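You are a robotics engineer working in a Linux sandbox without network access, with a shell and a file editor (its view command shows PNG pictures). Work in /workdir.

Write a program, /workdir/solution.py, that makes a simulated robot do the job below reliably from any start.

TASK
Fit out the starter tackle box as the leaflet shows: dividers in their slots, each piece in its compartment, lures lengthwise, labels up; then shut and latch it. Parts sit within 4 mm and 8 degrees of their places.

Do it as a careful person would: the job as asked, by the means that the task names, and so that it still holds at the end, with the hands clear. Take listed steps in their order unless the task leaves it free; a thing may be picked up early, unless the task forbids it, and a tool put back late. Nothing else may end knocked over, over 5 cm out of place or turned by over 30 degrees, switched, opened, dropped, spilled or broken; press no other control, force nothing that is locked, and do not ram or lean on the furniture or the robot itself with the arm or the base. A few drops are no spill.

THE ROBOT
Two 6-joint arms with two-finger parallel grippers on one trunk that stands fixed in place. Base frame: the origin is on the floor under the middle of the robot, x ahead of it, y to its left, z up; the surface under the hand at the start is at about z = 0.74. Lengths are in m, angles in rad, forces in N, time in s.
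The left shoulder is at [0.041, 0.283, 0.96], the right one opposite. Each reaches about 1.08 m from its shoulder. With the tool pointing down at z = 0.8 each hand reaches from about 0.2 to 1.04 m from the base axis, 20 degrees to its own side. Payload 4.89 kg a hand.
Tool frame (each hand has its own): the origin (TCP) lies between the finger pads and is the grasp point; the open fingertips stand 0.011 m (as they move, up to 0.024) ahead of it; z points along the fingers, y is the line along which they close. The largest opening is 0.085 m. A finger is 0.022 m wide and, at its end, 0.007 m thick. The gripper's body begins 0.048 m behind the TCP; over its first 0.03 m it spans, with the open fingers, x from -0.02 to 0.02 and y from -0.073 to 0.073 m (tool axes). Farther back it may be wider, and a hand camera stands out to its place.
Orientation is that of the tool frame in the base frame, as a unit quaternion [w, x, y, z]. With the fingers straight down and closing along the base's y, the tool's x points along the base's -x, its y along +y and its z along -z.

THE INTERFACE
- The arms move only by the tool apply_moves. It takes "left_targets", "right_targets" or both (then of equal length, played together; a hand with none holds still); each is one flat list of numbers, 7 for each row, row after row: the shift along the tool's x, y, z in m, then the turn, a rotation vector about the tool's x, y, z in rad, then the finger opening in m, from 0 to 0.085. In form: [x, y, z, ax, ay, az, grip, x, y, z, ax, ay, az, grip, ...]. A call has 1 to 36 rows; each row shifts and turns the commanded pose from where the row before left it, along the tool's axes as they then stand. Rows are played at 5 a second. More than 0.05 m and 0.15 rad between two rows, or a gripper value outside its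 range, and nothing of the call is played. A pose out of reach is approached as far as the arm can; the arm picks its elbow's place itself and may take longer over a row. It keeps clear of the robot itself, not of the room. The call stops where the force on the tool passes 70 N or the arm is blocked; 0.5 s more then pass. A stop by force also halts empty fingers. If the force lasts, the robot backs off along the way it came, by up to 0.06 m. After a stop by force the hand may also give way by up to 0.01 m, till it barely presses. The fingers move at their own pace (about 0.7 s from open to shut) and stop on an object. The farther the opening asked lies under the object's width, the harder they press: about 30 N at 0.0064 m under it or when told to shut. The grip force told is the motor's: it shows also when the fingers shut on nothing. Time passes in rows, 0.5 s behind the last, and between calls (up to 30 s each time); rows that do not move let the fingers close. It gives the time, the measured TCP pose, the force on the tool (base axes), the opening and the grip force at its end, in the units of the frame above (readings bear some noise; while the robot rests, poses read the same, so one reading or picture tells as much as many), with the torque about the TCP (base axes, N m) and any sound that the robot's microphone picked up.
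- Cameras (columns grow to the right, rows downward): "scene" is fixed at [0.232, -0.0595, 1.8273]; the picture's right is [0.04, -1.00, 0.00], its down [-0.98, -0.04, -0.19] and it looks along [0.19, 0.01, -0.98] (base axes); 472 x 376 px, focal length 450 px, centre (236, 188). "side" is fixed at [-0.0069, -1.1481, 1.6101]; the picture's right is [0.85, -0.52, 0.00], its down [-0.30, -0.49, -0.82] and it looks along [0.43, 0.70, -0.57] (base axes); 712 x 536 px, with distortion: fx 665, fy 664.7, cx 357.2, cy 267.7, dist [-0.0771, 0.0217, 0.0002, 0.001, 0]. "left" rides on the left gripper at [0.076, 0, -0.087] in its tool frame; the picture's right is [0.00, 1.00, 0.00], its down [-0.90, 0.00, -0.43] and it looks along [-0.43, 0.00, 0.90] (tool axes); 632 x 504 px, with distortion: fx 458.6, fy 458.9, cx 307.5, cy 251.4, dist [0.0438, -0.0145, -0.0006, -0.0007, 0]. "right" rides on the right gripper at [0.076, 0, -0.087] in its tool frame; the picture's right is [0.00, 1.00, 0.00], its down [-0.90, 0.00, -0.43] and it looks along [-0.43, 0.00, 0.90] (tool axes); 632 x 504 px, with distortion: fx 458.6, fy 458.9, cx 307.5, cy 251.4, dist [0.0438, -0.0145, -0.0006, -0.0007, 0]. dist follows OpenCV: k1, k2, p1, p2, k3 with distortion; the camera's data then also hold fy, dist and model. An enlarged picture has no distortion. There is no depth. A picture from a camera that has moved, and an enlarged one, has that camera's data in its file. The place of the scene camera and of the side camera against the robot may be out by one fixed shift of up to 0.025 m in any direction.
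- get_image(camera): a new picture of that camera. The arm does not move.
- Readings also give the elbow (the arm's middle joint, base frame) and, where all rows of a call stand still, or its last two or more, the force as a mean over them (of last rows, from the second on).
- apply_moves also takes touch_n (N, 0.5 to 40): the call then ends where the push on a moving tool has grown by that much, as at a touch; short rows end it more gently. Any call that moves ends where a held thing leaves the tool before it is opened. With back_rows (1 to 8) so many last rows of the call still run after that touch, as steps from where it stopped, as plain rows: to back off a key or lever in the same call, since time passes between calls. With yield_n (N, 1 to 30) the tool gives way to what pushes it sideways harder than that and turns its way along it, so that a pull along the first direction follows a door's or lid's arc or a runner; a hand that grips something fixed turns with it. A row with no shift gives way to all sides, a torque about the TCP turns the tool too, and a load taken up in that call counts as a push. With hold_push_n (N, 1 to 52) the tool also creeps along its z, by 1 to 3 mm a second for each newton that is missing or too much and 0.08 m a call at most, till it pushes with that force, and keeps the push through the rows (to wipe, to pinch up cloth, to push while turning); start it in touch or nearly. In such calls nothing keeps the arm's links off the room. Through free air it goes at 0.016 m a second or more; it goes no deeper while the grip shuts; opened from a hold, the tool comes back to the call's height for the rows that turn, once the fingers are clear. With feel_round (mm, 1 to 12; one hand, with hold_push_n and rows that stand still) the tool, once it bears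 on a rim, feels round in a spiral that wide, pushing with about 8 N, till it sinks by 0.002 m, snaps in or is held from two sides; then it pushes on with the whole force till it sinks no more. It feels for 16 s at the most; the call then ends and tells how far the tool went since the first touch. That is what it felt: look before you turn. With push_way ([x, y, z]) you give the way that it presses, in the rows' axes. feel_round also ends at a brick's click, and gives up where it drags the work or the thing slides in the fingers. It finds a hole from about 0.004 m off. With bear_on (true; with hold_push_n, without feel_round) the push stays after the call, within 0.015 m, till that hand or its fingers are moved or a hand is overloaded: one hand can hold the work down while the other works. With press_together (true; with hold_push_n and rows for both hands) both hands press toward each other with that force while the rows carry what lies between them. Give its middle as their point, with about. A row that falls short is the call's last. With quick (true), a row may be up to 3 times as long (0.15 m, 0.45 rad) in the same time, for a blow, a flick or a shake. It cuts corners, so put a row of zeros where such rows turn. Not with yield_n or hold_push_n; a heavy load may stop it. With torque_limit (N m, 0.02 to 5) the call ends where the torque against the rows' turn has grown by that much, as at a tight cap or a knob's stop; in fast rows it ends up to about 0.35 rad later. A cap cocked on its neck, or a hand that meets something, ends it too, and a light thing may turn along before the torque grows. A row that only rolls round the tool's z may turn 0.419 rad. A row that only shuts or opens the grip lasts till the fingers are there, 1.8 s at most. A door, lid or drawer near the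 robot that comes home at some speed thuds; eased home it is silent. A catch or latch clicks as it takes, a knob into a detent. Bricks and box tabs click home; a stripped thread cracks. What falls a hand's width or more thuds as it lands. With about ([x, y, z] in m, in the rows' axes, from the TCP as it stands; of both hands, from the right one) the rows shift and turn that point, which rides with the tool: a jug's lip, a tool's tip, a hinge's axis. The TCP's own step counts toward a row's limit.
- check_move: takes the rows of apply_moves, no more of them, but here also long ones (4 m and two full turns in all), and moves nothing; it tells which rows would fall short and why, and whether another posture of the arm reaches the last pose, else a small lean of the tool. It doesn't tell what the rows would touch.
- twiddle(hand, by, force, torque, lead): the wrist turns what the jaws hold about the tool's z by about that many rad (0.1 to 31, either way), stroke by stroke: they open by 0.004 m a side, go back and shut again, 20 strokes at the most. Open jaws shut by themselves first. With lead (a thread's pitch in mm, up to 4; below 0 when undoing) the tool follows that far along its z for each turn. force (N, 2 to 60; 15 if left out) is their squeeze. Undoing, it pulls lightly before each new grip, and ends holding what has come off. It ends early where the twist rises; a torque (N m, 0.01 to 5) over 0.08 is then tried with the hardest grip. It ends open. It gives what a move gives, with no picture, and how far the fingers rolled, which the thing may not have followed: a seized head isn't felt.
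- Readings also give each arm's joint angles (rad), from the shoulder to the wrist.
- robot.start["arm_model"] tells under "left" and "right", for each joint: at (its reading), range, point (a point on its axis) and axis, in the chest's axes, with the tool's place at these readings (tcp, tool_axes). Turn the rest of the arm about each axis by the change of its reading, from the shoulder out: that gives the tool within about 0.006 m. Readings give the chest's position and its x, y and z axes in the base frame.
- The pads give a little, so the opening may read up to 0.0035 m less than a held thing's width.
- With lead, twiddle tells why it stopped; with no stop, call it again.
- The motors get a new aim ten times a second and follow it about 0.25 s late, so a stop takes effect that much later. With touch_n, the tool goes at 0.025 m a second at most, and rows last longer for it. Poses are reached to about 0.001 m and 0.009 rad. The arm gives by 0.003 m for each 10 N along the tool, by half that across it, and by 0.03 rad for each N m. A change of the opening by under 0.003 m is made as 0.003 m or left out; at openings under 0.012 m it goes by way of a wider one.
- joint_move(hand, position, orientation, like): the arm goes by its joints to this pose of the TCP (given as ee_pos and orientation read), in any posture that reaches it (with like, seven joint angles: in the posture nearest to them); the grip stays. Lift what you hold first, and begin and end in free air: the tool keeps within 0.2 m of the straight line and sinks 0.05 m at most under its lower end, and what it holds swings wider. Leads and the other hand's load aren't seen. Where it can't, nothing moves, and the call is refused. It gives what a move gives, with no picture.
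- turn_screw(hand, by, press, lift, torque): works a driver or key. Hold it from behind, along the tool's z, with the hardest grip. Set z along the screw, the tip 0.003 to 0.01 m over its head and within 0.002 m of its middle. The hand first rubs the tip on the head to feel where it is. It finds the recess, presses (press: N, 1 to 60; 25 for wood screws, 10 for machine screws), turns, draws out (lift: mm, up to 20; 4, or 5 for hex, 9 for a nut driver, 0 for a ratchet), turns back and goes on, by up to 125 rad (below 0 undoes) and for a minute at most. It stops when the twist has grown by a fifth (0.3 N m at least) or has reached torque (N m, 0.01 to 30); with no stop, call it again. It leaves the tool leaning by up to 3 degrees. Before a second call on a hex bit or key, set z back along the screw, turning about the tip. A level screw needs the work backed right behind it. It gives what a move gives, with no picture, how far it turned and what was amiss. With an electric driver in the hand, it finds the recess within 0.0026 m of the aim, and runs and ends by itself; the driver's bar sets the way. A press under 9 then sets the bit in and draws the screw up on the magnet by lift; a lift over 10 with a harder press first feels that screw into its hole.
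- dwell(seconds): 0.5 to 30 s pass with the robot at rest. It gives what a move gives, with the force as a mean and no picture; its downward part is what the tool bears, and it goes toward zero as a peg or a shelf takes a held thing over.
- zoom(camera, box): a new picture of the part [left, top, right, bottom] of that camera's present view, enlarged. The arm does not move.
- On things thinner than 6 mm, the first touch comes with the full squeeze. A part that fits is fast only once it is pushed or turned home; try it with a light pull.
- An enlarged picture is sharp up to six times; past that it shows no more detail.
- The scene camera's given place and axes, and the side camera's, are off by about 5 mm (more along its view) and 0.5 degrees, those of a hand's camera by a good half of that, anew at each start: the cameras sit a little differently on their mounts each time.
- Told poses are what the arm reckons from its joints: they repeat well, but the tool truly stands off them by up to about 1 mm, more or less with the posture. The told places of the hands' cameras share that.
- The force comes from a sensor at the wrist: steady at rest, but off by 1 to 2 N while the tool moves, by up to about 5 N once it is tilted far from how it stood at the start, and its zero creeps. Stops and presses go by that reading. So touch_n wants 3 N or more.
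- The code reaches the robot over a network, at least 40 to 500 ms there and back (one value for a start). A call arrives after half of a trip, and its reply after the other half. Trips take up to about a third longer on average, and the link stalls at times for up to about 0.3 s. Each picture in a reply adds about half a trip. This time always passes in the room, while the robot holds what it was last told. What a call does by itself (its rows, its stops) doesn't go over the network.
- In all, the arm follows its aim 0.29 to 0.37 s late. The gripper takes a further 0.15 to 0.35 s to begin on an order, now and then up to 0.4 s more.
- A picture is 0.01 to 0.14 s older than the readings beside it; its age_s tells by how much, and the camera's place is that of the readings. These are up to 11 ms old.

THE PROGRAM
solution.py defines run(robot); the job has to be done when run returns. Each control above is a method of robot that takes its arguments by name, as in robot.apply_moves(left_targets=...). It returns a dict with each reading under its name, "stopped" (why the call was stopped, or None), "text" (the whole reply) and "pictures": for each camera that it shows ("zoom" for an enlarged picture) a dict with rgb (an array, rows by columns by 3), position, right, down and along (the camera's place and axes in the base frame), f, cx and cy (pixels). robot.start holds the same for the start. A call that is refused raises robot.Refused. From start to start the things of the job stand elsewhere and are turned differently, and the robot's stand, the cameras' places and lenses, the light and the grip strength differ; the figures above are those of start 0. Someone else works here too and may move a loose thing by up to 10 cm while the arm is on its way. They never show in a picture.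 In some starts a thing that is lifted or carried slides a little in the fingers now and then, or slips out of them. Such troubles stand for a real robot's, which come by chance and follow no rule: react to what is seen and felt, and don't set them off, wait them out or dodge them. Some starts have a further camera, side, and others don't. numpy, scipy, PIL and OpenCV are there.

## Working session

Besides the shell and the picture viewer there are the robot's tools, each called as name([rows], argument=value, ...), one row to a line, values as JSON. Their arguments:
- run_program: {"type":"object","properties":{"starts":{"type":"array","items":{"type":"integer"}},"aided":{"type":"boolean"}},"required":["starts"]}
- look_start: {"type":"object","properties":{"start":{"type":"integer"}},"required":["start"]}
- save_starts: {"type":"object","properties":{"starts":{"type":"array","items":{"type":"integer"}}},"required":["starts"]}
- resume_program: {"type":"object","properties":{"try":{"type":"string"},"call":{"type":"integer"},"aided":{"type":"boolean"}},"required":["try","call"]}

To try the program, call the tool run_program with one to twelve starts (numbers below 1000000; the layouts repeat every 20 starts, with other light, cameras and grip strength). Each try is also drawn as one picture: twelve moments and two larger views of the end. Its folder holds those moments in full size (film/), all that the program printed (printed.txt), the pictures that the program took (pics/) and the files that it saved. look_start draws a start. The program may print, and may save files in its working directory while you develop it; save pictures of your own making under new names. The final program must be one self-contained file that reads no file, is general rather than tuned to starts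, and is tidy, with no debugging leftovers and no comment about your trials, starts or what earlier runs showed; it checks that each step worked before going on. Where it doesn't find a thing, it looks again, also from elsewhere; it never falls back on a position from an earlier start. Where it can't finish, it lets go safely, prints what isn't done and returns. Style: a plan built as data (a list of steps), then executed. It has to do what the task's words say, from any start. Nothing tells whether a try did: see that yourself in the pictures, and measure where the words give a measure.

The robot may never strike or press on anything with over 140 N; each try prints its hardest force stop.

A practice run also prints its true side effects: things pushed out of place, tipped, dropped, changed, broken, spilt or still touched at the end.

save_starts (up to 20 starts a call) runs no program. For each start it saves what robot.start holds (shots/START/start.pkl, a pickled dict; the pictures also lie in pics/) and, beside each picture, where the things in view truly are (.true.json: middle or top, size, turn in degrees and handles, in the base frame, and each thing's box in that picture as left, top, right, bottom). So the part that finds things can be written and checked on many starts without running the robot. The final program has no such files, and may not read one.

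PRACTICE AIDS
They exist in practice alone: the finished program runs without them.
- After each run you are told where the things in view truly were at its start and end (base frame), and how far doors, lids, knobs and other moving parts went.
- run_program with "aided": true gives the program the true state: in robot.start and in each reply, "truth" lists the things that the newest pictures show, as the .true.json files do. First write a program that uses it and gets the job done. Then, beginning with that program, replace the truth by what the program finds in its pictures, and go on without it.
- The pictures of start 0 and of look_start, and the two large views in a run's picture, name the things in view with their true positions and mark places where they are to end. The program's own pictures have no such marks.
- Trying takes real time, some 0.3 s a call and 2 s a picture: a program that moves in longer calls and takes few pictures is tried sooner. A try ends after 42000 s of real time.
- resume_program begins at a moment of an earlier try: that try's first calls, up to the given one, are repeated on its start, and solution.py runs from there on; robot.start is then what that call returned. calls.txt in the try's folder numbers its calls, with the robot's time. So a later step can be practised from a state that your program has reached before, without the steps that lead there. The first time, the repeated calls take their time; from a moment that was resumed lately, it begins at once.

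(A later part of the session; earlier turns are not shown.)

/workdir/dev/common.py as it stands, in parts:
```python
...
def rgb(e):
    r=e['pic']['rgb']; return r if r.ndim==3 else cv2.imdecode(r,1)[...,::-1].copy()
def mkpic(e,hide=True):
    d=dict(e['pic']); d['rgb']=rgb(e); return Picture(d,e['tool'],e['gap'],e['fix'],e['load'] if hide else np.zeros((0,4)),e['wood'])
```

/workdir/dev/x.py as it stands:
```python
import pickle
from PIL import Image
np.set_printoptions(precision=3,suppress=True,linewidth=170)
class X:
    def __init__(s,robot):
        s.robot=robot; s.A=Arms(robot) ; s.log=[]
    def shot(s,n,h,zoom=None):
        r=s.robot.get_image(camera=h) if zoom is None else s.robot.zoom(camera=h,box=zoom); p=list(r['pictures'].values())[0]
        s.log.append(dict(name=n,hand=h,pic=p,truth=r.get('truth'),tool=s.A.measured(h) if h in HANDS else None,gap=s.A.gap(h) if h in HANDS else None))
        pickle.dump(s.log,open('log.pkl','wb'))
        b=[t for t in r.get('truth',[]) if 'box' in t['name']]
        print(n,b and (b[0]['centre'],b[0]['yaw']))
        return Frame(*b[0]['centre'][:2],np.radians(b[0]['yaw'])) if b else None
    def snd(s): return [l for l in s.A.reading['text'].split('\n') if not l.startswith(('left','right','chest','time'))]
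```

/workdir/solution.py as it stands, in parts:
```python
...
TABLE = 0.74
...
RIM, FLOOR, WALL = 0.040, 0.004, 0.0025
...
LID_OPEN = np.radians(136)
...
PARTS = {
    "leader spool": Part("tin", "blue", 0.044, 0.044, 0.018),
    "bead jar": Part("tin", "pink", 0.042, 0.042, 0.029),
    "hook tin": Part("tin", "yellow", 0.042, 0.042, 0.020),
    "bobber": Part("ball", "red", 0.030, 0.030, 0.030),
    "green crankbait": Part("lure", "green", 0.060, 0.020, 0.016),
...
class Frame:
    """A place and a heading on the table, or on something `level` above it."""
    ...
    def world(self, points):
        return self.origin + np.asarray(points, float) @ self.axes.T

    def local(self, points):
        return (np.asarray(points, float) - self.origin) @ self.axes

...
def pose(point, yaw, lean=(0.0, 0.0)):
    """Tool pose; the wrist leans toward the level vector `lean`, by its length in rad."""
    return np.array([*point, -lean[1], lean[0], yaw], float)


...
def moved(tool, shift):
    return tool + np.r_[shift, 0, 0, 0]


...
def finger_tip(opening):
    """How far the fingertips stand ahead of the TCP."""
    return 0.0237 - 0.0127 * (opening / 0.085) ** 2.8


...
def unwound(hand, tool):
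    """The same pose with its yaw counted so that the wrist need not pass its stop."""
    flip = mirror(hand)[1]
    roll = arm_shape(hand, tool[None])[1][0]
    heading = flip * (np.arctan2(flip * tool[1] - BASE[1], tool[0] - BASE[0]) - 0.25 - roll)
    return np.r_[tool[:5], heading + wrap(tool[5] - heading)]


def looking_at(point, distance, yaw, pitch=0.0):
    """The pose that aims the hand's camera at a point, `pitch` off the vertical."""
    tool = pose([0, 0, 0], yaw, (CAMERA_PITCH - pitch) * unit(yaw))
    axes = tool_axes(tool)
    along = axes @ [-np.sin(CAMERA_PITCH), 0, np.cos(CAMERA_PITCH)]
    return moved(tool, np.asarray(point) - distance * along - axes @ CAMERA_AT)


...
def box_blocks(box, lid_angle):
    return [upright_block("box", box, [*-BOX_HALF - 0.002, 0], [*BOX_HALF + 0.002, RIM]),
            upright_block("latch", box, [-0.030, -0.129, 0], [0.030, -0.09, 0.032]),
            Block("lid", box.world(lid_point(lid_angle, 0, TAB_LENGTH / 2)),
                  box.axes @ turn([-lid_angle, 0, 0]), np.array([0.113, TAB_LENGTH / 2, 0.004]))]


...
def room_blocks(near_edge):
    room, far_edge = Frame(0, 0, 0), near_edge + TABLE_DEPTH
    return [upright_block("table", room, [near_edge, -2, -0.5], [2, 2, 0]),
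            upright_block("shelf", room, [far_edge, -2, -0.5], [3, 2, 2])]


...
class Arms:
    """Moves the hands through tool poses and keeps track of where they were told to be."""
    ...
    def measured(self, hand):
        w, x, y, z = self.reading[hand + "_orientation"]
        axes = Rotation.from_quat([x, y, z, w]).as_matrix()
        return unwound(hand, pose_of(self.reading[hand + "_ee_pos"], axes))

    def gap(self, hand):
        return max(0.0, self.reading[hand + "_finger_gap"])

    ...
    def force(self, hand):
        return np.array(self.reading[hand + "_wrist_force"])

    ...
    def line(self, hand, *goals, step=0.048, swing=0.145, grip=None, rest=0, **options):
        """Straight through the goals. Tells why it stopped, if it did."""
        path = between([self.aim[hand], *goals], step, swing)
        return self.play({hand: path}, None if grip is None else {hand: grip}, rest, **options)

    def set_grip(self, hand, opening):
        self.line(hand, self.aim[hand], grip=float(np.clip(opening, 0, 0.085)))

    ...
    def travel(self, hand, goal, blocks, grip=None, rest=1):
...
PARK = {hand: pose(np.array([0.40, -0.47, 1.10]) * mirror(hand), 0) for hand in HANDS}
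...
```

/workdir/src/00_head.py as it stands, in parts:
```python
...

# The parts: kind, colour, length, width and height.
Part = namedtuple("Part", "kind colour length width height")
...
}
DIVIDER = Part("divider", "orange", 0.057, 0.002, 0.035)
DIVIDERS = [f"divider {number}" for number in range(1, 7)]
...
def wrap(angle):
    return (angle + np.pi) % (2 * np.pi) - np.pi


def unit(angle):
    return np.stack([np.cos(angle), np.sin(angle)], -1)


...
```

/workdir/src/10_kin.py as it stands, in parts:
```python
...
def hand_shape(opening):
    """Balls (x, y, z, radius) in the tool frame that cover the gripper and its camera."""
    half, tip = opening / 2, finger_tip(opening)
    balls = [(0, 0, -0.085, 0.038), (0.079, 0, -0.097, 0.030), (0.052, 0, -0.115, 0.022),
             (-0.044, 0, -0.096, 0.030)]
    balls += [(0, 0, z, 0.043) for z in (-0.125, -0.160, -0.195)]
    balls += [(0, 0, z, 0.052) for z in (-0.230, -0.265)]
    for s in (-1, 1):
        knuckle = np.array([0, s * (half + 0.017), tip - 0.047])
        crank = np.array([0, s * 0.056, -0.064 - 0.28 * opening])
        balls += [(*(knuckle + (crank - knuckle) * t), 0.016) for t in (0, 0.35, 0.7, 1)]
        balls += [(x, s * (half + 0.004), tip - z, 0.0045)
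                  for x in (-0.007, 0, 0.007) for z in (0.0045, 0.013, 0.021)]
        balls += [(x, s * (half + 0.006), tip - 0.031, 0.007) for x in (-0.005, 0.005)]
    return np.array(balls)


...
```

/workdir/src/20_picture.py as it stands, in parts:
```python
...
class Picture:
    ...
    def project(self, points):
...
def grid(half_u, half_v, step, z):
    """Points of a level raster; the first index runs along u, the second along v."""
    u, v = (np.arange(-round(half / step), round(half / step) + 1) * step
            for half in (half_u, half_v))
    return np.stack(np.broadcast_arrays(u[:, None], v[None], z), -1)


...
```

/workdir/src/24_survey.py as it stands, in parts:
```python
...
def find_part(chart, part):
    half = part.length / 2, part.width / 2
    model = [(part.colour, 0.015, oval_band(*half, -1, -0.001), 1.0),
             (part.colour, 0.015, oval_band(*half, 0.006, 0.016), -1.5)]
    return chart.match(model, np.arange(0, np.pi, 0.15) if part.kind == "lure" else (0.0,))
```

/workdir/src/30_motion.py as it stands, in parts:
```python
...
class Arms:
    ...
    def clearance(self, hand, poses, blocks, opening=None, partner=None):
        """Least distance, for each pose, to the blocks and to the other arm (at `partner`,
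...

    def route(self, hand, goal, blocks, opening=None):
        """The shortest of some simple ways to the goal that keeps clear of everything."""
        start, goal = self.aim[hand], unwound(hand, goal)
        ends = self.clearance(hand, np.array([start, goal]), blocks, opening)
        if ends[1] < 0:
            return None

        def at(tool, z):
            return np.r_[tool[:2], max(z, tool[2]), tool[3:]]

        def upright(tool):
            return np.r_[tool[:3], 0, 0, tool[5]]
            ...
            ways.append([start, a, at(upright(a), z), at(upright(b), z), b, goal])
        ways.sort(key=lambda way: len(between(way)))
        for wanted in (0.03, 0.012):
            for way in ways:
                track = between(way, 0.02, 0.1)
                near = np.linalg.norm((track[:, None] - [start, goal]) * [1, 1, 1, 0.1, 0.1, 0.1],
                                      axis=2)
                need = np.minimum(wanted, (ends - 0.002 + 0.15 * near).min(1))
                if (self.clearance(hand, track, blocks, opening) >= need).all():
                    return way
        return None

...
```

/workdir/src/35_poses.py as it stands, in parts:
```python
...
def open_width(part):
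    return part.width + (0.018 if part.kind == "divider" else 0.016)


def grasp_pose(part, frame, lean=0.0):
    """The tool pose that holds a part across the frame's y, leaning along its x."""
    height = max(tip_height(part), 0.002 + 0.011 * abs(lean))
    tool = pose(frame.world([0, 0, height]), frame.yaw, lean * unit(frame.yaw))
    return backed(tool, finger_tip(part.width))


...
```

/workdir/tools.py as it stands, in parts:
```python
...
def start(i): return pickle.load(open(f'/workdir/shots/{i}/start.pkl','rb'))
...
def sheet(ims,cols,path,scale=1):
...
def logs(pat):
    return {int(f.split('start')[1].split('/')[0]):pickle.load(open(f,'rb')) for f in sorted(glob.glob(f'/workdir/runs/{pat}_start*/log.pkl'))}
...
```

View /workdir/v/a.png

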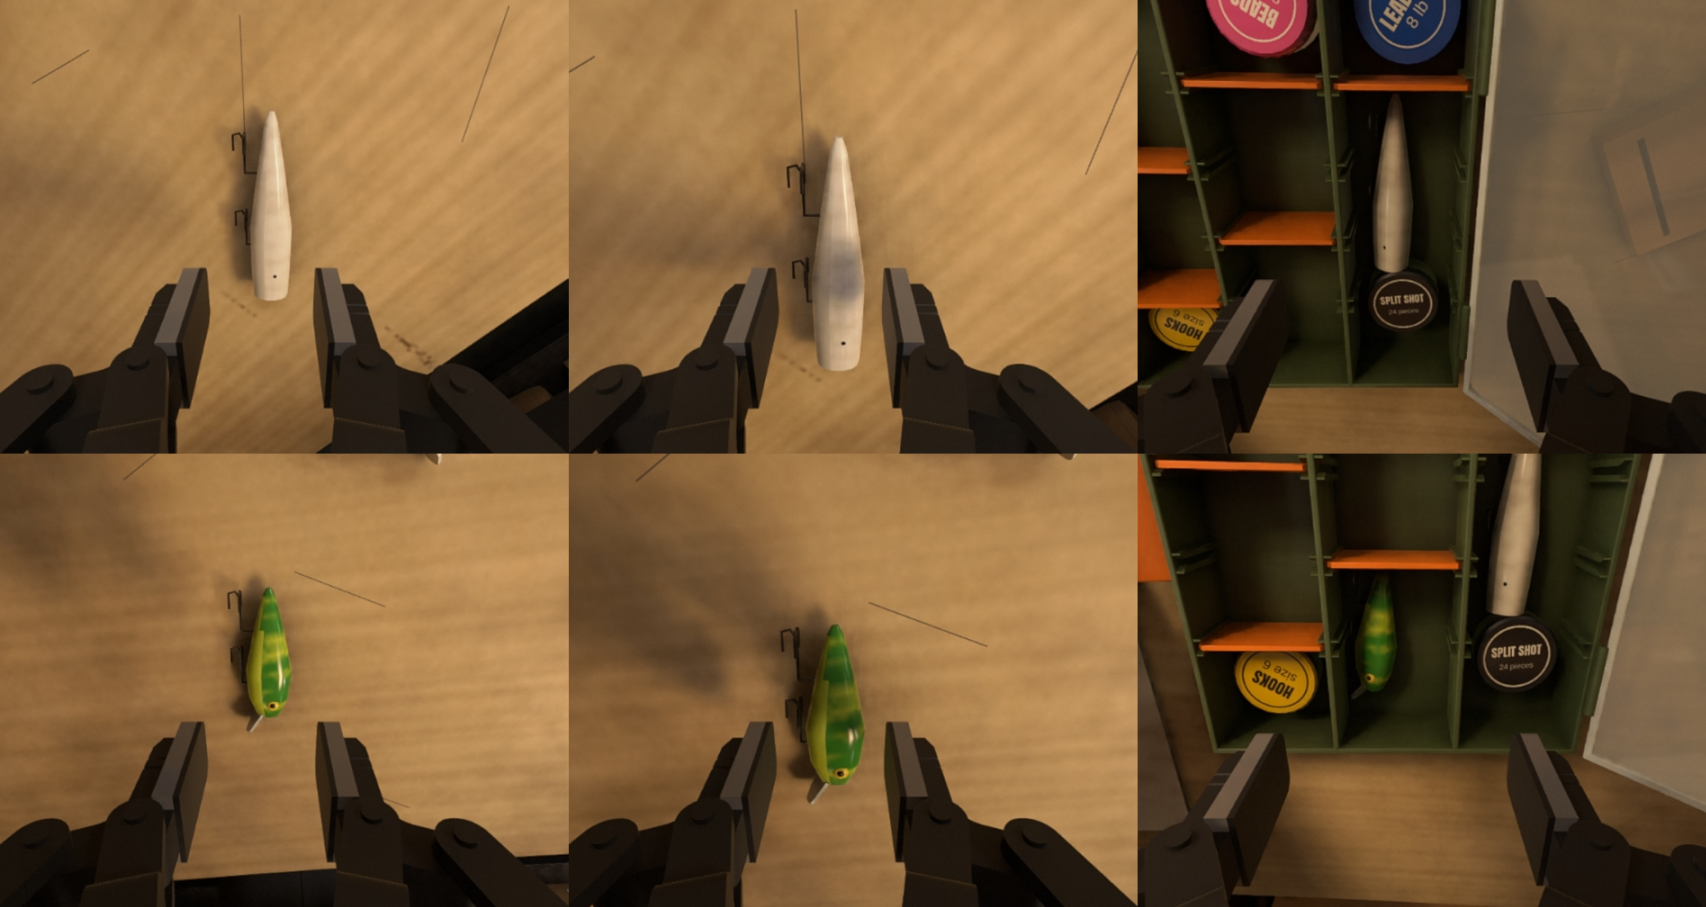

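```bash
cd /workdir && cat > dev/p1.py <<'E'
def run(robot):
    x=X(robot); A=x.A; h='left'
    t=[t for t in robot.start['truth'] if 'tackle box' in t['name']][0]; box=Frame(*t['centre'][:2],np.radians(t['yaw']))
    blocks=box_blocks(box,LID_OPEN)+room_blocks(.2)
    A.travel('right',PARK['right'],blocks)
    for u,depths in((-.084,(3,6,9,12,15,18,21,24,27,30,33)),(-.05475,(4,8,12,20,28)),(-.0365,(8,12,20,28)),(-.069,(8,20,28))):
        def P(d,g): return unwound(h,pose(box.world([u,-.061,RIM-d/1e3+finger_tip(g)]),box.yaw))
        A.travel(h,P(-20,.014),blocks,grip=.014)
        out=[]
        for d in depths:
            g=.028
            for it in range(2):
                st=A.line(h,P(d,g),step=.004,touch_n=4,rest=1)
                A.set_grip(h,.052); g=A.gap(h); dd=(RIM-box.local(A.measured(h)[:3])[2]+finger_tip(g))*1e3; f=A.force(h)
                A.set_grip(h,.012)
                break
            out.append('%.1f:%.1f%s'%(dd,29-g*500,'S' if st else ''))
        print(u,' '.join(out))
        A.line(h,P(-20,.014)); box=x.shot('b',h)
    A.travel(h,pose([.5,.12,1.0],0),blocks,grip=.027)
    v=looking_at([.5,.12,1.0],.2,-np.pi/2,1.2)
E
cat src/*.py dev/x.py dev/p1.py > solution.py
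```

```text
(no output)
```

run_program(starts=[0], aided=true)

```text
start 0: the program ran to its end; ended at 156 s after 83 calls; force stops 0; side effects: none; picture: runs/016_start0/film.png
truly, at the start (base frame, m): starter tackle box middle [0.495, -0.094, 0.76], turned -110.0 degrees; divider middle [0.53, 0.255, 0.762], turned -90.0 degrees; divider middle [0.53, 0.221, 0.762], turned -90.0 degrees; divider middle [0.53, 0.187, 0.762], turned -90.0 degrees; divider middle [0.53, 0.153, 0.762], turned -90.0 degrees; divider middle [0.53, 0.119, 0.762], turned -90.0 degrees; divider middle [0.53, 0.085, 0.762], turned -90.0 degrees; leader spool middle [0.417, 0.203, 0.749], turned 67.0 degrees; popper middle [0.588, -0.505, 0.749], turned 14.0 degrees; split shot tin middle [0.385, 0.097, 0.75], turned -139.0 degrees; bead jar middle [0.615, 0.186, 0.754], turned -73.0 degrees; bobber middle [0.614, -0.281, 0.756], turned -121.0 degrees; crankbait middle [0.452, -0.296, 0.748], turned 112.0 degrees; crankbait middle [0.313, -0.195, 0.748], turned -27.0 degrees; cannonball sinker middle [0.465, -0.431, 0.753], turned -106.0 degrees; hook tin middle [0.305, 0.007, 0.75], turned -106.0 degrees
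truly, at the end (base frame, m): starter tackle box middle [0.497, -0.093, 0.76], turned -109.0 degrees; divider middle [0.53, 0.255, 0.762], turned -90.0 degrees; divider middle [0.53, 0.221, 0.762], turned -90.0 degrees; divider middle [0.53, 0.187, 0.762], turned -90.0 degrees; divider middle [0.53, 0.153, 0.762], turned -90.0 degrees; divider middle [0.53, 0.119, 0.762], turned -90.0 degrees; divider middle [0.53, 0.085, 0.762], turned -90.0 degrees; leader spool middle [0.417, 0.203, 0.749], turned 67.0 degrees; popper middle [0.588, -0.505, 0.749], turned 14.0 degrees; split shot tin middle [0.385, 0.097, 0.75], turned -139.0 degrees; bead jar middle [0.615, 0.186, 0.754], turned -73.0 degrees; bobber middle [0.614, -0.281, 0.756], turned -121.0 degrees; crankbait middle [0.452, -0.296, 0.748], turned 112.0 degrees; crankbait middle [0.313, -0.195, 0.748], turned -27.0 degrees; cannonball sinker middle [0.465, -0.431, 0.753], turned -106.0 degrees; hook tin middle [0.305, 0.007, 0.75], turned -106.0 degrees
-0.084 -0.1:3.0 3.3:2.6 5.7:2.8 7.0:1.8 11.5:3.2 14.1:3.8 17.3:3.8 18.9:3.2 21.2:4.0 23.4:4.0 32.3:14.2
b ([0.496, -0.092, 0.76], -110.0)
-0.05475 0.3:3.0 5.6:2.4 6.9:4.2 2.8:2.6S 21.3:2.0
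b ([0.496, -0.091, 0.76], -109.0)
-0.0365 5.7:2.6 2.9:2.6S 17.1:2.4 23.0:3.0
b ([0.497, -0.091, 0.76], -109.0)
-0.069 5.7:2.0 3.1:2.6S 25.3:6.6
b ([0.497, -0.093, 0.76], -109.0)
```

```bash
cd /workdir && cat > dev/p1.py <<'E'
def run(robot):
    x=X(robot); A=x.A; h='left'
    t=[t for t in robot.start['truth'] if 'tackle box' in t['name']][0]; box=Frame(*t['centre'][:2],np.radians(t['yaw']))
    blocks=box_blocks(box,LID_OPEN)+room_blocks(.2)
    A.travel('right',PARK['right'],blocks)
    for u,gaps in((-.084,(14,20,24,27,30,33,36,39,42,45)),(-.05475,(14,20,24,27,30,36)),(-.0365,(24,27,30,33)),(-.067,(24,27,30,33))):
        def P(d,g): return unwound(h,pose(box.world([u,-.061,RIM-d/1e3+finger_tip(g)]),box.yaw))
        A.travel(h,P(-20,.014),blocks,grip=.014)
        out=[]
        for g in gaps:
            g/=1e3; A.line(h,P(-5,g),grip=g,rest=3)
            st=A.line(h,P(35,g),step=.002,touch_n=4)
            dd=(RIM-box.local(A.measured(h)[:3])[2]+finger_tip(g))*1e3
            out.append('%.1f:%.1f%s'%(A.gap(h)*1e3,dd,'S' if st else ''))
            A.line(h,P(-5,g))
        print(u,' '.join(out))
        A.line(h,P(-20,.014)); box=x.shot('b',h)
    A.travel(h,pose([.5,.12,1.0],0),blocks,grip=.027)
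    for k,(yaw,pitch) in enumerate(((0,1.35),(-np.pi/2,1.35))):
        try:
            A.travel(h,pose([.5,.0,1.0],np.pi/2*k),blocks,grip=.027)
            A.travel('right',looking_at([.5,.0,.995],.22,-np.pi/2,1.4),blocks); x.shot('side','right',[210,160,420,340])
        except Trouble as e: print(e)
E
cat src/*.py dev/x.py dev/p1.py > solution.py
```

```text
(no output)
```

run_program(starts=[0], aided=true)

```text
start 0: the program ran to its end; ended at 179 s after 88 calls; force stops 0; side effects: none; picture: runs/017_start0/film.png
truly, at the start (base frame, m): starter tackle box middle [0.495, -0.094, 0.76], turned -110.0 degrees; divider middle [0.53, 0.255, 0.762], turned -90.0 degrees; divider middle [0.53, 0.221, 0.762], turned -90.0 degrees; divider middle [0.53, 0.187, 0.762], turned -90.0 degrees; divider middle [0.53, 0.153, 0.762], turned -90.0 degrees; divider middle [0.53, 0.119, 0.762], turned -90.0 degrees; divider middle [0.53, 0.085, 0.762], turned -90.0 degrees; leader spool middle [0.417, 0.203, 0.749], turned 67.0 degrees; popper middle [0.588, -0.505, 0.749], turned 14.0 degrees; split shot tin middle [0.385, 0.097, 0.75], turned -139.0 degrees; bead jar middle [0.615, 0.186, 0.754], turned -73.0 degrees; bobber middle [0.614, -0.281, 0.756], turned -121.0 degrees; crankbait middle [0.452, -0.296, 0.748], turned 112.0 degrees; crankbait middle [0.313, -0.195, 0.748], turned -27.0 degrees; cannonball sinker middle [0.465, -0.431, 0.753], turned -106.0 degrees; hook tin middle [0.305, 0.007, 0.75], turned -106.0 degrees
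truly, at the end (base frame, m): starter tackle box middle [0.496, -0.093, 0.76], turned -110.0 degrees; divider middle [0.53, 0.255, 0.762], turned -90.0 degrees; divider middle [0.53, 0.221, 0.762], turned -90.0 degrees; divider middle [0.53, 0.187, 0.762], turned -90.0 degrees; divider middle [0.53, 0.153, 0.762], turned -90.0 degrees; divider middle [0.53, 0.119, 0.762], turned -90.0 degrees; divider middle [0.53, 0.085, 0.762], turned -90.0 degrees; leader spool middle [0.417, 0.203, 0.749], turned 67.0 degrees; popper middle [0.588, -0.505, 0.749], turned 14.0 degrees; split shot tin middle [0.385, 0.097, 0.75], turned -139.0 degrees; bead jar middle [0.615, 0.186, 0.754], turned -73.0 degrees; bobber middle [0.614, -0.281, 0.756], turned -121.0 degrees; crankbait middle [0.452, -0.296, 0.748], turned 112.0 degrees; crankbait middle [0.313, -0.195, 0.748], turned -27.0 degrees; cannonball sinker middle [0.465, -0.431, 0.753], turned -106.0 degrees; hook tin middle [0.305, 0.007, 0.75], turned -106.0 degrees
-0.084 14.0:34.8 20.0:34.4 24.0:34.4 27.2:34.4 29.6:33.1S 32.8:8.5S 36.4:6.1S 39.2:5.9S 42.4:5.8S 45.2:1.1S
b ([0.495, -0.094, 0.76], -110.0)
-0.05475 14.4:34.8 20.4:34.6 23.6:33.5S 26.8:9.0S 30.4:6.4S 36.4:6.0S
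b ([0.495, -0.094, 0.76], -110.0)
-0.0365 24.4:35.1 27.2:34.9 29.6:32.3S 32.8:8.2S
b ([0.495, -0.093, 0.76], -110.0)
-0.067 24.4:35.3 27.2:35.4 29.6:33.5S 32.8:8.5S
b ([0.496, -0.093, 0.76], -110.0)
no clear way for the right hand
no clear way for the right hand
```

```bash
cd /workdir
cat > dev/p2.py <<'E'
def named(truth):
    out={}; k=1; c=0
    for t in truth:
        n=t['name']
        if n=='divider': n=f'divider {k}'; k+=1
        elif n=='crankbait': n=('green crankbait','purple crankbait')[c]; c+=1
        elif n.endswith('tackle box'): n='box'
        elif 'sinker' in n: n='sinker'
        out[n]=t
    return out
def tframe(t): return Frame(*t['centre'][:2],np.radians(t['yaw']))
def run(robot):
    np.set_printoptions(precision=0)
    A=Arms(robot); h='left'; T=named(robot.start['truth'])
    def look():
        T.update(named(robot.get_image(camera=h)['truth'])); return tframe(T['box'])
    box=tframe(T['box']); blocks=box_blocks(box,LID_OPEN)+room_blocks(.2)
    A.travel('right',PARK['right'],blocks)
    for name,v in(('split shot tin',-.061),('bead jar',0)):
      H=PARTS[name].height
      for depth,under,more,yaw in((6,8,7,0),(6,8,3,0),(6,8,25,0),(3.5,8,7,0),(3.5,8,25,0),(6,1,7,0),(3.5,1,3,0),(10,8,7,0),(6,8,7,1)):
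        out=[]
        for rep in range(3):
            t=T[name]; top=t['centre'][2]+H/2; inbox=top>TABLE+H+.002
            g=unwound(h,pose([*t['centre'][:2],(TABLE+FLOOR*inbox+H)-depth/1e3+finger_tip(.042)],box.yaw+np.pi/2))
            A.travel(h,moved(g,[0,0,.05]),blocks,grip=.052,rest=0)
            A.line(h,g,step=.015,rest=1); A.set_grip(h,.042-under/1e3)
            r=unwound(h,pose(box.world([0,v,RIM+.0015+finger_tip(.042)]),box.yaw+np.pi/2*(1-yaw)))
            A.line(h,moved(g,[0,0,.06]),moved(r,[0,0,.03]),r,step=.02,rest=3)
            if rep==0: look(); b0=tframe(T['box']).local(T[name]['centre'])*1e3
            A.set_grip(h,.042+more/1e3); A.line(h,moved(r,[0,0,.02]),rest=2)
            box=look(); out.append(box.local(T[name]['centre'])[:2]*1e3-[0,v*1e3])
        print(name[:4],depth,under,more,yaw,b0,*out,T[name]['tilt'])
E
cat src/*.py dev/p2.py > solution.py
```

```text
(no output)
```

run_program(starts=[0], aided=true)

```text
start 0: the program ran to its end; ended at 634 s after 397 calls; force stops 0; side effects: none; picture: runs/018_start0/film.png
truly, at the start (base frame, m): starter tackle box middle [0.495, -0.094, 0.76], turned -110.0 degrees; divider middle [0.53, 0.255, 0.762], turned -90.0 degrees; divider middle [0.53, 0.221, 0.762], turned -90.0 degrees; divider middle [0.53, 0.187, 0.762], turned -90.0 degrees; divider middle [0.53, 0.153, 0.762], turned -90.0 degrees; divider middle [0.53, 0.119, 0.762], turned -90.0 degrees; divider middle [0.53, 0.085, 0.762], turned -90.0 degrees; leader spool middle [0.417, 0.203, 0.749], turned 67.0 degrees; popper middle [0.588, -0.505, 0.749], turned 14.0 degrees; split shot tin middle [0.385, 0.097, 0.75], turned -139.0 degrees; bead jar middle [0.615, 0.186, 0.754], turned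 -73.0 degrees; bobber middle [0.614, -0.281, 0.756], turned -121.0 degrees; crankbait middle [0.452, -0.296, 0.748], turned 112.0 degrees; crankbait middle [0.313, -0.195, 0.748], turned -27.0 degrees; cannonball sinker middle [0.465, -0.431, 0.753], turned -106.0 degrees; hook tin middle [0.305, 0.007, 0.75], turned -106.0 degrees
truly, at the end (base frame, m): starter tackle box middle [0.495, -0.094, 0.76], turned -110.0 degrees; divider middle [0.53, 0.255, 0.762], turned -90.0 degrees; divider middle [0.53, 0.221, 0.762], turned -90.0 degrees; divider middle [0.53, 0.187, 0.762], turned -90.0 degrees; divider middle [0.53, 0.153, 0.762], turned -90.0 degrees; divider middle [0.53, 0.119, 0.762], turned -90.0 degrees; divider middle [0.53, 0.085, 0.762], turned -90.0 degrees; leader spool middle [0.417, 0.203, 0.749], turned 67.0 degrees; popper middle [0.588, -0.505, 0.749], turned 14.0 degrees; split shot tin middle [0.439, -0.074, 0.754], turned -57.0 degrees; bead jar middle [0.498, -0.094, 0.758], turned 12.0 degrees; bobber middle [0.614, -0.281, 0.756], turned -121.0 degrees; crankbait middle [0.452, -0.296, 0.748], turned 112.0 degrees; crankbait middle [0.313, -0.195, 0.748], turned -27.0 degrees; cannonball sinker middle [0.465, -0.431, 0.753], turned -106.0 degrees; hook tin middle [0.305, 0.007, 0.75], turned -106.0 degrees
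spli 6 8 7 0 [  1. -61.  37.] [ 0. -1.] [-1. -1.] [ 1. -0.] 0
spli 6 8 3 0 [  1. -60.  38.] [1. 1.] [-2. -4.] [-2. -0.] 0
spli 6 8 25 0 [  1. -61.  38.] [ 1. -0.] [-1.  4.] [ 1. -0.] 0
spli 3.5 8 7 0 [  1. -61.  35.] [ 6. -4.] [4. 2.] [2. 2.] 0
spli 3.5 8 25 0 [  1. -61.  34.] [ 1. -0.] [5. 2.] [ 4. -2.] 0
spli 6 1 7 0 [  1. -60.  37.] [3. 6.] [4. 6.] [5. 5.] 0
spli 3.5 1 3 0 [  6. -55.  14.] [6. 6.] [8. 5.] [8. 6.] 0
spli 10 8 7 0 [  1. -61.  42.] [5. 1.] [10.  3.] [-17.   5.] 0
spli 6 8 7 1 [  1. -60.  37.] [2. 8.] [-1. -3.] [0. 2.] 0
bead 6 8 7 0 [ 1.  0. 33.] [-3. -0.] [1. 0.] [ 0. -1.] 0
bead 6 8 3 0 [ 1.  0. 33.] [-6.  6.] [-5.  1.] [-2. -1.] 0
bead 6 8 25 0 [ 1.  0. 33.] [1. 0.] [ 0. -1.] [2. 1.] 0
bead 3.5 8 7 0 [ 1.  0. 31.] [-8.  0.] [-6. -2.] [-1. -0.] 0
bead 3.5 8 25 0 [ 1.  0. 30.] [-5.  0.] [ 1. -1.] [-5.  0.] 0
bead 6 1 7 0 [ 1.  0. 33.] [-5.  0.] [-13.   2.] [1. 1.] 0
bead 3.5 1 3 0 [ 0.  0. 30.] [-3. -0.] [-4.  1.] [-2. -1.] 0
bead 10 8 7 0 [ 1.  0. 37.] [1. 0.] [1. 0.] [ 5. -1.] 0
bead 6 8 7 1 [ 1. -1. 34.] [ 1. -2.] [1. 0.] [-1.  3.] 0
```

```bash
cd /workdir && cat > dev/v1.py <<'E'
exec(open('/workdir/dev/common.py').read())
L=tools.logs('015')[61]
ims=[]
for part in ('popper','green crankbait','purple crankbait'):
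  for e in [e for e in L if e['part']==part and e['name'] in('locate','held')][:3:2]:
    p=mkpic(e); t=named(e['truth'])[part]; f=tframe(t); print(part,t['centre'],t.get('size'),t['yaw'],np.degrees(e['tool'][5]))
    P=f.world(grid(.055,.022,.000125,t['centre'][2]-TABLE)).transpose(1,0,2)[::-1]
    uv=p.project(P).astype(np.float32); im=cv2.remap(rgb(e),uv,None,cv2.INTER_CUBIC)
    im=np.clip(im*1.3,0,255).astype(np.uint8)
    for k in range(-50,51,10): x=440+k*8; cv2.line(im,(x,0),(x,400),(0,255,255) if k else (0,0,255),1)
    for k in range(-20,21,10): y=176+k*8; cv2.line(im,(0,y),(900,y),(0,255,255) if k else (0,0,255),1)
    ims.append(im)
tools.sheet(ims,2,'v/a.png')
E
python dev/v1.py
```

```text
popper [0.391, -0.331, 0.749] [0.092, 0.026, 0.019] 132.0 132.20304425527746
popper [0.391, -0.332, 0.819] [0.092, 0.026, 0.019] 132.0 132.09828937215354
green crankbait [0.394, -0.024, 0.748] [0.073, 0.028, 0.016] 174.0 174.15505466395018
green crankbait [0.394, -0.025, 0.818] [0.073, 0.028, 0.016] 174.0 174.04065243916884
purple crankbait [0.492, -0.069, 0.748] [0.073, 0.028, 0.016] -112.0 -111.92095088151245
purple crankbait [0.492, -0.07, 0.818] [0.073, 0.028, 0.016] -112.0 -111.92095088151245
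```

View /workdir/v/a.png

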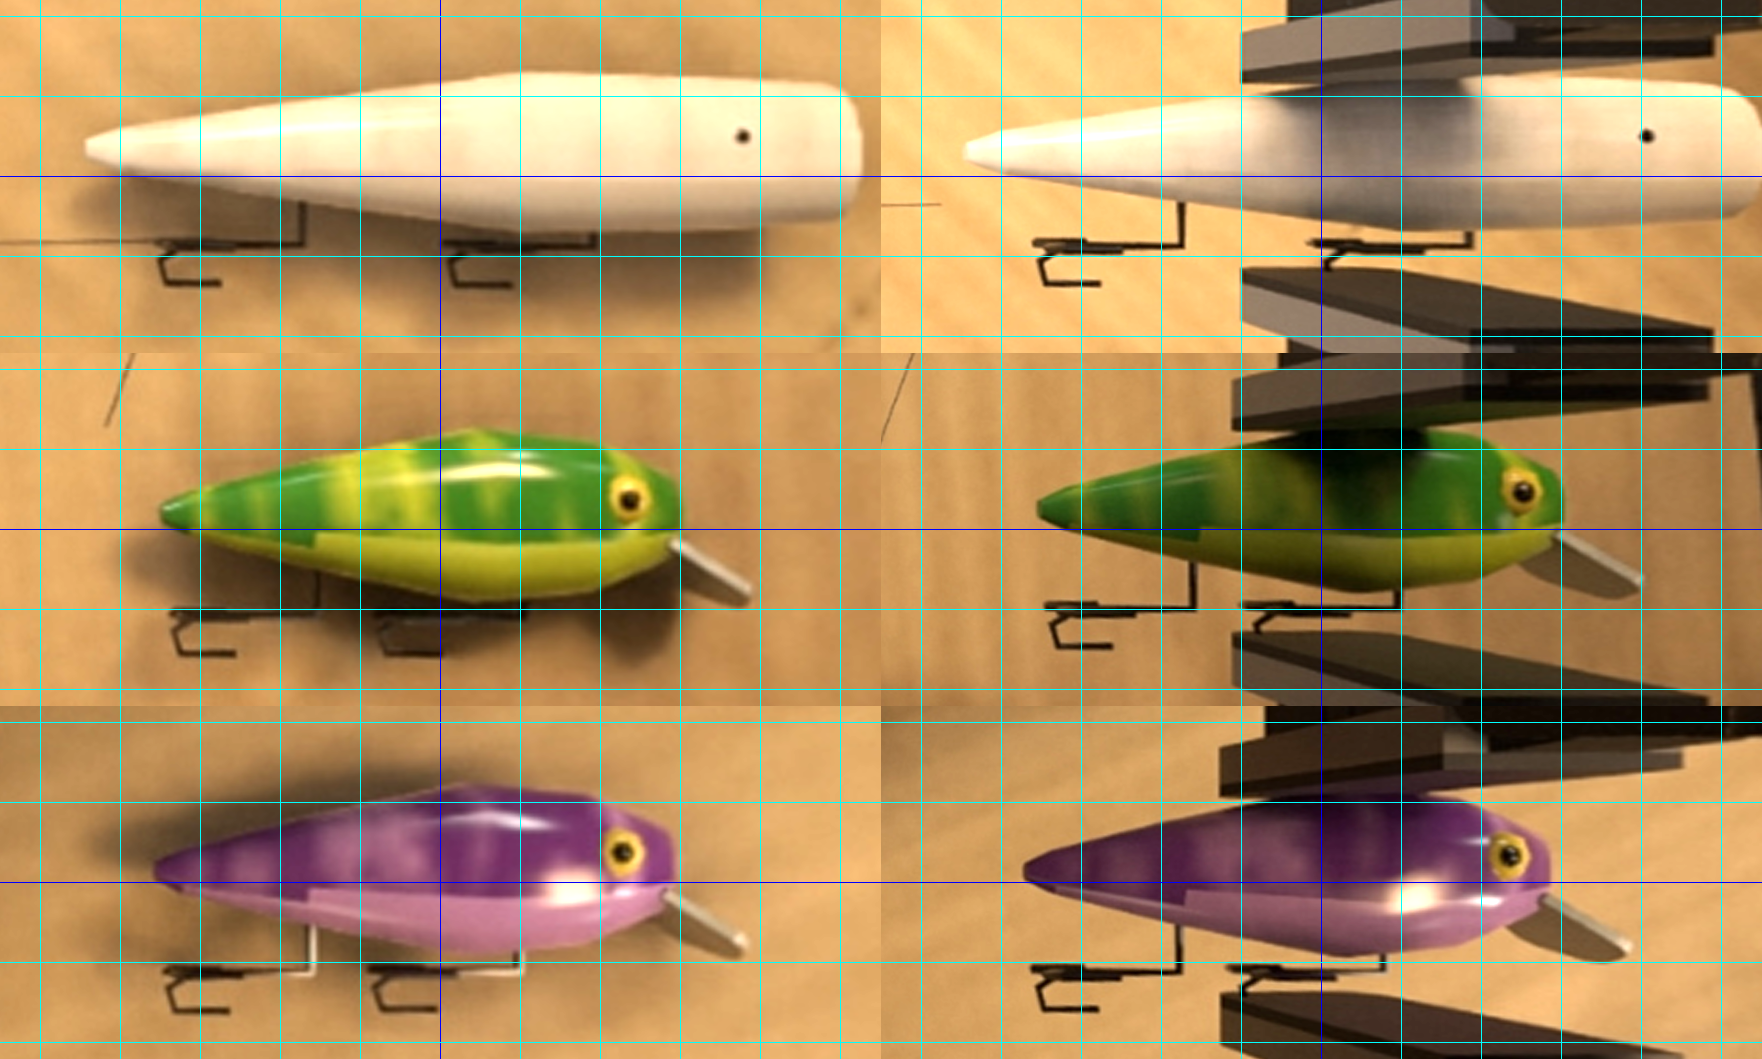

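```bash
cd /workdir && python - <<'E'
s=open('dev/p2.py').read()
head=s[:s.index('def run')]
open('dev/p3.py','w').write(head+'''
def run(robot):
    np.set_printoptions(precision=0)
    A=Arms(robot); h='left'; T=named(robot.start['truth'])
    def look():
        T.update(named(robot.get_image(camera=h)['truth'])); return tframe(T['box'])
    box=tframe(T['box']); blocks=box_blocks(box,LID_OPEN)+room_blocks(.2)
    A.travel('right',PARK['right'],blocks)
    for name,u,v in(('split shot tin',.0825,.061),('bead jar',-.0825,0)):
        H=PARTS[name].height; t=T[name]
        g=unwound(h,pose([*t['centre'][:2],TABLE+H-.006+finger_tip(.042)],box.yaw+np.pi/2))
        A.travel(h,moved(g,[0,0,.05]),blocks,grip=.052,rest=0)
        A.line(h,g,step=.015,rest=1); A.set_grip(h,.034)
        r=unwound(h,pose(box.world([u,v,RIM+.0015+finger_tip(.042)]),box.yaw+np.pi/2))
        A.line(h,moved(g,[0,0,.06]),moved(r,[0,0,.03]),r,step=.02,rest=3)
        A.set_grip(h,.07); A.line(h,moved(r,[0,0,.02]),rest=2,grip=0)
        box=look()
        for more,d in((0,(.004,0)),(0,(-.004,.004)),(.001,(0,-.004)),(.001,(.004,0)),(.003,(-.004,-.004)),(.003,(0,.004))):
            b0=box.local(T[name]['centre'])[:2]; old=box
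            p=unwound(h,pose(box.world([*b0,FLOOR+H+finger_tip(0)]),box.yaw+np.pi/2))
            A.line(h,moved(p,[0,0,.03]),moved(p,[0,0,.004]),step=.015,rest=1)
            st=A.line(h,moved(p,[0,0,-.006]),step=.001,touch_n=3)
            q=moved(A.aim[h],[0,0,-more]); A.line(h,q,rest=2); f=A.force(h)
            A.line(h,moved(q,box.axes[:,:2]@d),step=.001,rest=2); f2=A.force(h)
            A.line(h,moved(A.aim[h],[0,0,.003]),moved(A.aim[h],[0,0,.03]),step=.01); box=look()
            print(name[:4],more,np.array(d)*1e3,bool(st),'dz %.1f'%((q-p)[2]*1e3),f,f2,'moved',(box.local(T[name]['centre'])[:2]-b0)*1e3,'box',old.local(box.origin)[:2]*1e3,T[name]['tilt'])
    A.travel(h,PARK[h],blocks); h='right'
    for name,u,v,off in(('popper',0,.061,0),('green crankbait',.0644,0,.006),('purple crankbait',-.0644,-.061,-.006)):
        for rep,more in enumerate((.002,.003,.001,.004)):
            f=tframe(T[name]); w=.0255 if name=='popper' else .0275
            g=unwound(h,pose(f.world([off,0,(FLOOR if rep else 0)+.003+finger_tip(w)]),f.yaw))
            A.travel(h,moved(g,[0,0,.06]),blocks,grip=.030 if rep else .04,rest=1)
            s0=A.line(h,g,step=.004,touch_n=4); A.set_grip(h,.017); w=A.gap(h)
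            r=unwound(h,pose(box.world([u+off,v,FLOOR+.003+finger_tip(w)]),box.yaw))
            A.line(h,moved(g,[0,0,.07]),step=.02); A.travel(h,moved(r,[0,0,.05]),blocks,rest=2); box=look()
            b0=(box.local(T[name]['centre'])[:2]-[u,v])*1e3; t0=T[name]['tilt']
            s1=A.line(h,moved(r,[0,0,-.0005]),step=.004,touch_n=4); dz=(A.measured(h)-r)[2]*1e3
            A.set_grip(h,w+more); w2=A.gap(h); A.line(h,moved(r,[0,0,.045]),step=.006,rest=1); old=box; box=look()
            print(name[:4],more,bool(s0),'gap %.1f %.1f'%(w*1e3,w2*1e3),b0,t0,bool(s1),'%.1f'%dz,'->',(box.local(T[name]['centre'])[:2]-[u,v])*1e3,'tilt',T[name]['tilt'],'yaw',T[name]['yaw']-T['box']['yaw'],'box',old.local(box.origin)[:2]*1e3)
''')
E
cat src/*.py dev/p3.py > solution.py
```

```text
(no output)
```

run_program(starts=[0], aided=true)

```text
start 0: the program ran to its end; ended at 372 s after 208 calls; force stops 0; side effects: none; picture: runs/019_start0/film.png
truly, at the start (base frame, m): starter tackle box middle [0.495, -0.094, 0.76], turned -110.0 degrees; divider middle [0.53, 0.255, 0.762], turned -90.0 degrees; divider middle [0.53, 0.221, 0.762], turned -90.0 degrees; divider middle [0.53, 0.187, 0.762], turned -90.0 degrees; divider middle [0.53, 0.153, 0.762], turned -90.0 degrees; divider middle [0.53, 0.119, 0.762], turned -90.0 degrees; divider middle [0.53, 0.085, 0.762], turned -90.0 degrees; leader spool middle [0.417, 0.203, 0.749], turned 67.0 degrees; popper middle [0.588, -0.505, 0.749], turned 14.0 degrees; split shot tin middle [0.385, 0.097, 0.75], turned -139.0 degrees; bead jar middle [0.615, 0.186, 0.754], turned -73.0 degrees; bobber middle [0.614, -0.281, 0.756], turned -121.0 degrees; crankbait middle [0.452, -0.296, 0.748],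 turned 112.0 degrees; crankbait middle [0.313, -0.195, 0.748], turned -27.0 degrees; cannonball sinker middle [0.465, -0.431, 0.753], turned -106.0 degrees; hook tin middle [0.305, 0.007, 0.75], turned -106.0 degrees
truly, at the end (base frame, m): starter tackle box middle [0.486, -0.085, 0.76], turned -110.0 degrees; divider middle [0.53, 0.255, 0.762], turned -90.0 degrees; divider middle [0.53, 0.221, 0.762], turned -90.0 degrees; divider middle [0.53, 0.187, 0.762], turned -90.0 degrees; divider middle [0.53, 0.153, 0.762], turned -90.0 degrees; divider middle [0.53, 0.119, 0.762], turned -90.0 degrees; divider middle [0.53, 0.085, 0.762], turned -90.0 degrees; leader spool middle [0.417, 0.203, 0.749], turned 67.0 degrees; popper middle [0.557, -0.116, 0.753], turned -115.0 degrees; split shot tin middle [0.517, -0.174, 0.754], turned -147.0 degrees; bead jar middle [0.519, -0.017, 0.758], turned -77.0 degrees; bobber middle [0.614, -0.281, 0.756], turned -121.0 degrees; crankbait middle [0.483, -0.122, 0.752], turned -99.0 degrees; crankbait middle [0.442, 0.009, 0.752], turned -109.0 degrees; cannonball sinker middle [0.465, -0.431, 0.753], turned -106.0 degrees; hook tin middle [0.305, 0.007, 0.75], turned -106.0 degrees
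spli 0 [4. 0.] True dz -0.1 [0. 0. 0.] [0. 0. 0.] moved [0. 0.] box [0. 0.] 0
spli 0 [-4.  4.] True dz -0.3 [ 0. -0.  0.] [-0.  0. -0.] moved [0. 0.] box [0. 0.] 0
spli 0.001 [ 0. -4.] True dz -1.4 [0. 0. 3.] [ 2. -0.  2.] moved [-1. -5.] box [0. 0.] 0
spli 0.001 [4. 0.] True dz -1.4 [0. 0. 2.] [1. 1. 2.] moved [4. 0.] box [0. 0.] 0
spli 0.003 [-4. -4.] True dz -3.3 [-1.  1.  6.] [ 2. -1.  4.] moved [-4. -5.] box [0. 0.] 0
spli 0.003 [0. 4.] True dz -3.2 [-1.  1.  6.] [-2.  1.  6.] moved [1. 4.] box [0. 0.] 0
bead 0 [4. 0.] True dz -0.3 [-0. -0.  0.] [-0. -0. -0.] moved [0. 0.] box [0. 0.] 0
bead 0 [-4.  4.] True dz -0.2 [ 0. -0. -0.] [ 0. -0.  0.] moved [0. 0.] box [0. 0.] 0
bead 0.001 [ 0. -4.] True dz -1.2 [-0.  0.  2.] [ 1. -0.  2.] moved [ 0. -4.] box [0. 0.] 0
bead 0.001 [4. 0.] True dz -1.4 [-0.  0.  3.] [0. 1. 3.] moved [4. 0.] box [0. 0.] 0
bead 0.003 [-4. -4.] True dz -3.2 [-1.  1.  7.] [ 2. -2.  5.] moved [-3. -2.] box [-1. -1.] 0
bead 0.003 [0. 4.] True dz -3.3 [-1.  1.  8.] [-2.  1.  8.] moved [1. 4.] box [0. 0.] 0
popp 0.002 False gap 25.6 28.0 [-1.  0.] 0 True 0.1 -> [-1.  0.] tilt 0 yaw -1.0 box [0. 0.]
popp 0.003 True gap 26.0 29.6 [ 2. -1.] 0 True 3.8 -> [ 2. -1.] tilt 0 yaw -1.0 box [0. 0.]
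popp 0.001 False gap 25.6 26.0 [-0.  1.] 0 False 0.1 -> [-1. -1.] tilt 0 yaw -1.0 box [-0.  1.]
popp 0.004 False gap 20.0 24.0 [ 7. -0.] 39 False 0.3 -> [6. 1.] tilt 36 yaw -1.0 box [0. 0.]
gree 0.002 False gap 27.6 29.6 [0. 0.] 0 False -0.2 -> [0. 0.] tilt 0 yaw 0.0 box [0. 0.]
gree 0.003 False gap 27.6 29.6 [0. 0.] 0 True 0.6 -> [0. 0.] tilt 0 yaw 0.0 box [0. 0.]
gree 0.001 True gap 27.6 28.0 [1. 1.] 0 True 2.9 -> [0. 0.] tilt 0 yaw 0.0 box [0. 0.]
gree 0.004 True gap 17.2 21.2 [-24.  -6.] 29 True 3.1 -> [-26.  -3.] tilt 29 yaw 13.0 box [0. 0.]
purp 0.002 False gap 28.0 29.6 [-1.  0.] 0 True 0.3 -> [-1.  0.] tilt 0 yaw -1.0 box [0. 0.]
purp 0.003 False gap 28.0 29.6 [-1.  0.] 0 False 0.5 -> [0. 3.] tilt 13 yaw -1.0 box [-2. -4.]
purp 0.001 True gap 17.2 17.2 [ -8. -13.] 180 True 26.8 -> [ -8. -13.] tilt 180 yaw 1.0 box [0. 0.]
purp 0.004 True gap 17.2 21.2 [ -9. -12.] 180 True 13.3 -> [ -9. -12.] tilt 180 yaw 1.0 box [0. 0.]
```

```bash
cd /workdir
python - <<'E'
import re
def sub(f,a,b,n=1):
    s=open(f).read(); assert a in s,(f,a); open(f,'w').write(s.replace(a,b) if n==0 else s.replace(a,b,n))
f='src/00_head.py'
s=open(f).read()
a=s.index('# The parts: kind'); b=s.index('DIVIDER = Part')
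s=s[:a]+'''# The parts. A lure's width includes its hooks; `hold` is how far toward its head the
# fingers take it, so that they miss the ribs of the unused slots.
Part = namedtuple("Part", "kind colour length width height hold", defaults=[0.0])
PARTS = {
    "leader spool": Part("tin", "blue", 0.044, 0.044, 0.018),
    "bead jar": Part("tin", "pink", 0.042, 0.042, 0.029),
    "hook tin": Part("tin", "yellow", 0.042, 0.042, 0.020),
    "bobber": Part("ball", "red", 0.030, 0.030, 0.030),
    "green crankbait": Part("lure", "green", 0.073, 0.0275, 0.016, 0.0055),
    "purple crankbait": Part("lure", "purple", 0.073, 0.0275, 0.016, -0.0055),
    "split shot tin": Part("tin", "dark", 0.042, 0.042, 0.020),
    "popper": Part("lure", "white", 0.092, 0.0256, 0.019),
    "sinker": Part("ball", "dark", 0.025, 0.025, 0.025),
}
'''+s[b:]
open(f,'w').write(s)
sub('src/24_survey.py','''    half = part.length / 2, part.width / 2
''','''    half = np.array([part.length, part.width]) * ((0.42, 0.36) if part.kind == "lure" else 0.5)
''')
sub('src/10_kin.py','''        balls += [(x, s * (half + 0.004), tip - z, 0.0045)
                  for x in (-0.007, 0, 0.007) for z in (0.0045, 0.013, 0.021)]
        balls += [(x, s * (half + 0.006), tip - 0.031, 0.007) for x in (-0.005, 0.005)]
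''','''        balls += [(x, s * (half + 0.004), tip - z, 0.0045)
                  for x in (-0.007, 0.007) for z in (0.0045, 0.013, 0.021, 0.031)]
        balls += [(0, s * (half + 0.007), tip - z, 0.007) for z in (0.011, 0.021, 0.031)]
''')
f='src/30_motion.py'
sub(f,'''    def route(self, hand, goal, blocks, opening=None):''','''    def trim(self, hand, goal):
        """Goes to the goal and makes up for what the arm falls short by; gives that allowance."""
        self.line(hand, goal, step=0.02, rest=2)
        for _ in range(2):
            error = goal - self.measured(hand)
            error[5] = wrap(error[5])
            if np.linalg.norm(error * [1, 1, 1, 0.05, 0.05, 0.05]) > 0.0003:
                self.line(hand, self.aim[hand] + np.clip(error, -0.02, 0.02), rest=2)
        return self.aim[hand] - goal

    def route(self, hand, goal, blocks, opening=None, partner=None):''')
sub(f,'ends = self.clearance(hand, np.array([start, goal]), blocks, opening)','ends = self.clearance(hand, np.array([start, goal]), blocks, opening, partner)')
sub(f,'if (self.clearance(hand, track, blocks, opening) >= need).all():','if (self.clearance(hand, track, blocks, opening, partner) >= need).all():')
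f='src/35_poses.py'
sub(f,'''    return part.width + (0.018 if part.kind == "divider" else 0.016)
''','''    return part.width + (0.018 if part.kind == "divider" else 0.016)


def release_width(part):
    """Tins drop straightest from fingers that open wide; beside a lure there is no room."""
    return part.width + {"divider": 0.012, "tin": 0.025, "ball": 0.007, "lure": 0.0022}[part.kind]
''')
sub(f,'tool = pose(frame.world([0, 0, height]), frame.yaw, lean * unit(frame.yaw))','tool = pose(frame.world([part.hold, 0, height]), frame.yaw, lean * unit(frame.yaw))')
E
grep -n "hold\|turn" src/35_poses.py | head -20
```

```text
4:Grasp = namedtuple("Grasp", "hand turn lean place_turn fork lid")
18:    """How far over a part's foot the fingertips hold it. The fingers do not fit
20:    return {"divider": 0.020, "tin": part.height - 0.006, "ball": part.height / 2 - 0.005,
25:    return part.width + (0.018 if part.kind == "divider" else 0.016)
30:    return part.width + {"divider": 0.012, "tin": 0.025, "ball": 0.007, "lure": 0.0022}[part.kind]
34:    """The tool pose that holds a part across the frame's y, leaning along its x."""
36:    tool = pose(frame.world([part.hold, 0, height]), frame.yaw, lean * unit(frame.yaw))
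37:    return backed(tool, finger_tip(part.width))
43:    return moved(grasp_pose(part, frame, lean), [0, 0, over_rim if part.kind == "tin" else 0])
54:    return np.c_[(frame.world(points) - tool[:3]) @ tool_axes(tool), np.full(len(points), radius)]
59:    return upright_block(name, frame, [*-half, 0], [*half, PARTS[name].height])
74:    return poses, np.array(openings)
86:    return poses
92:    return unwound(hand, pose(point, box.yaw + np.pi / 2 + flip * np.pi))
```

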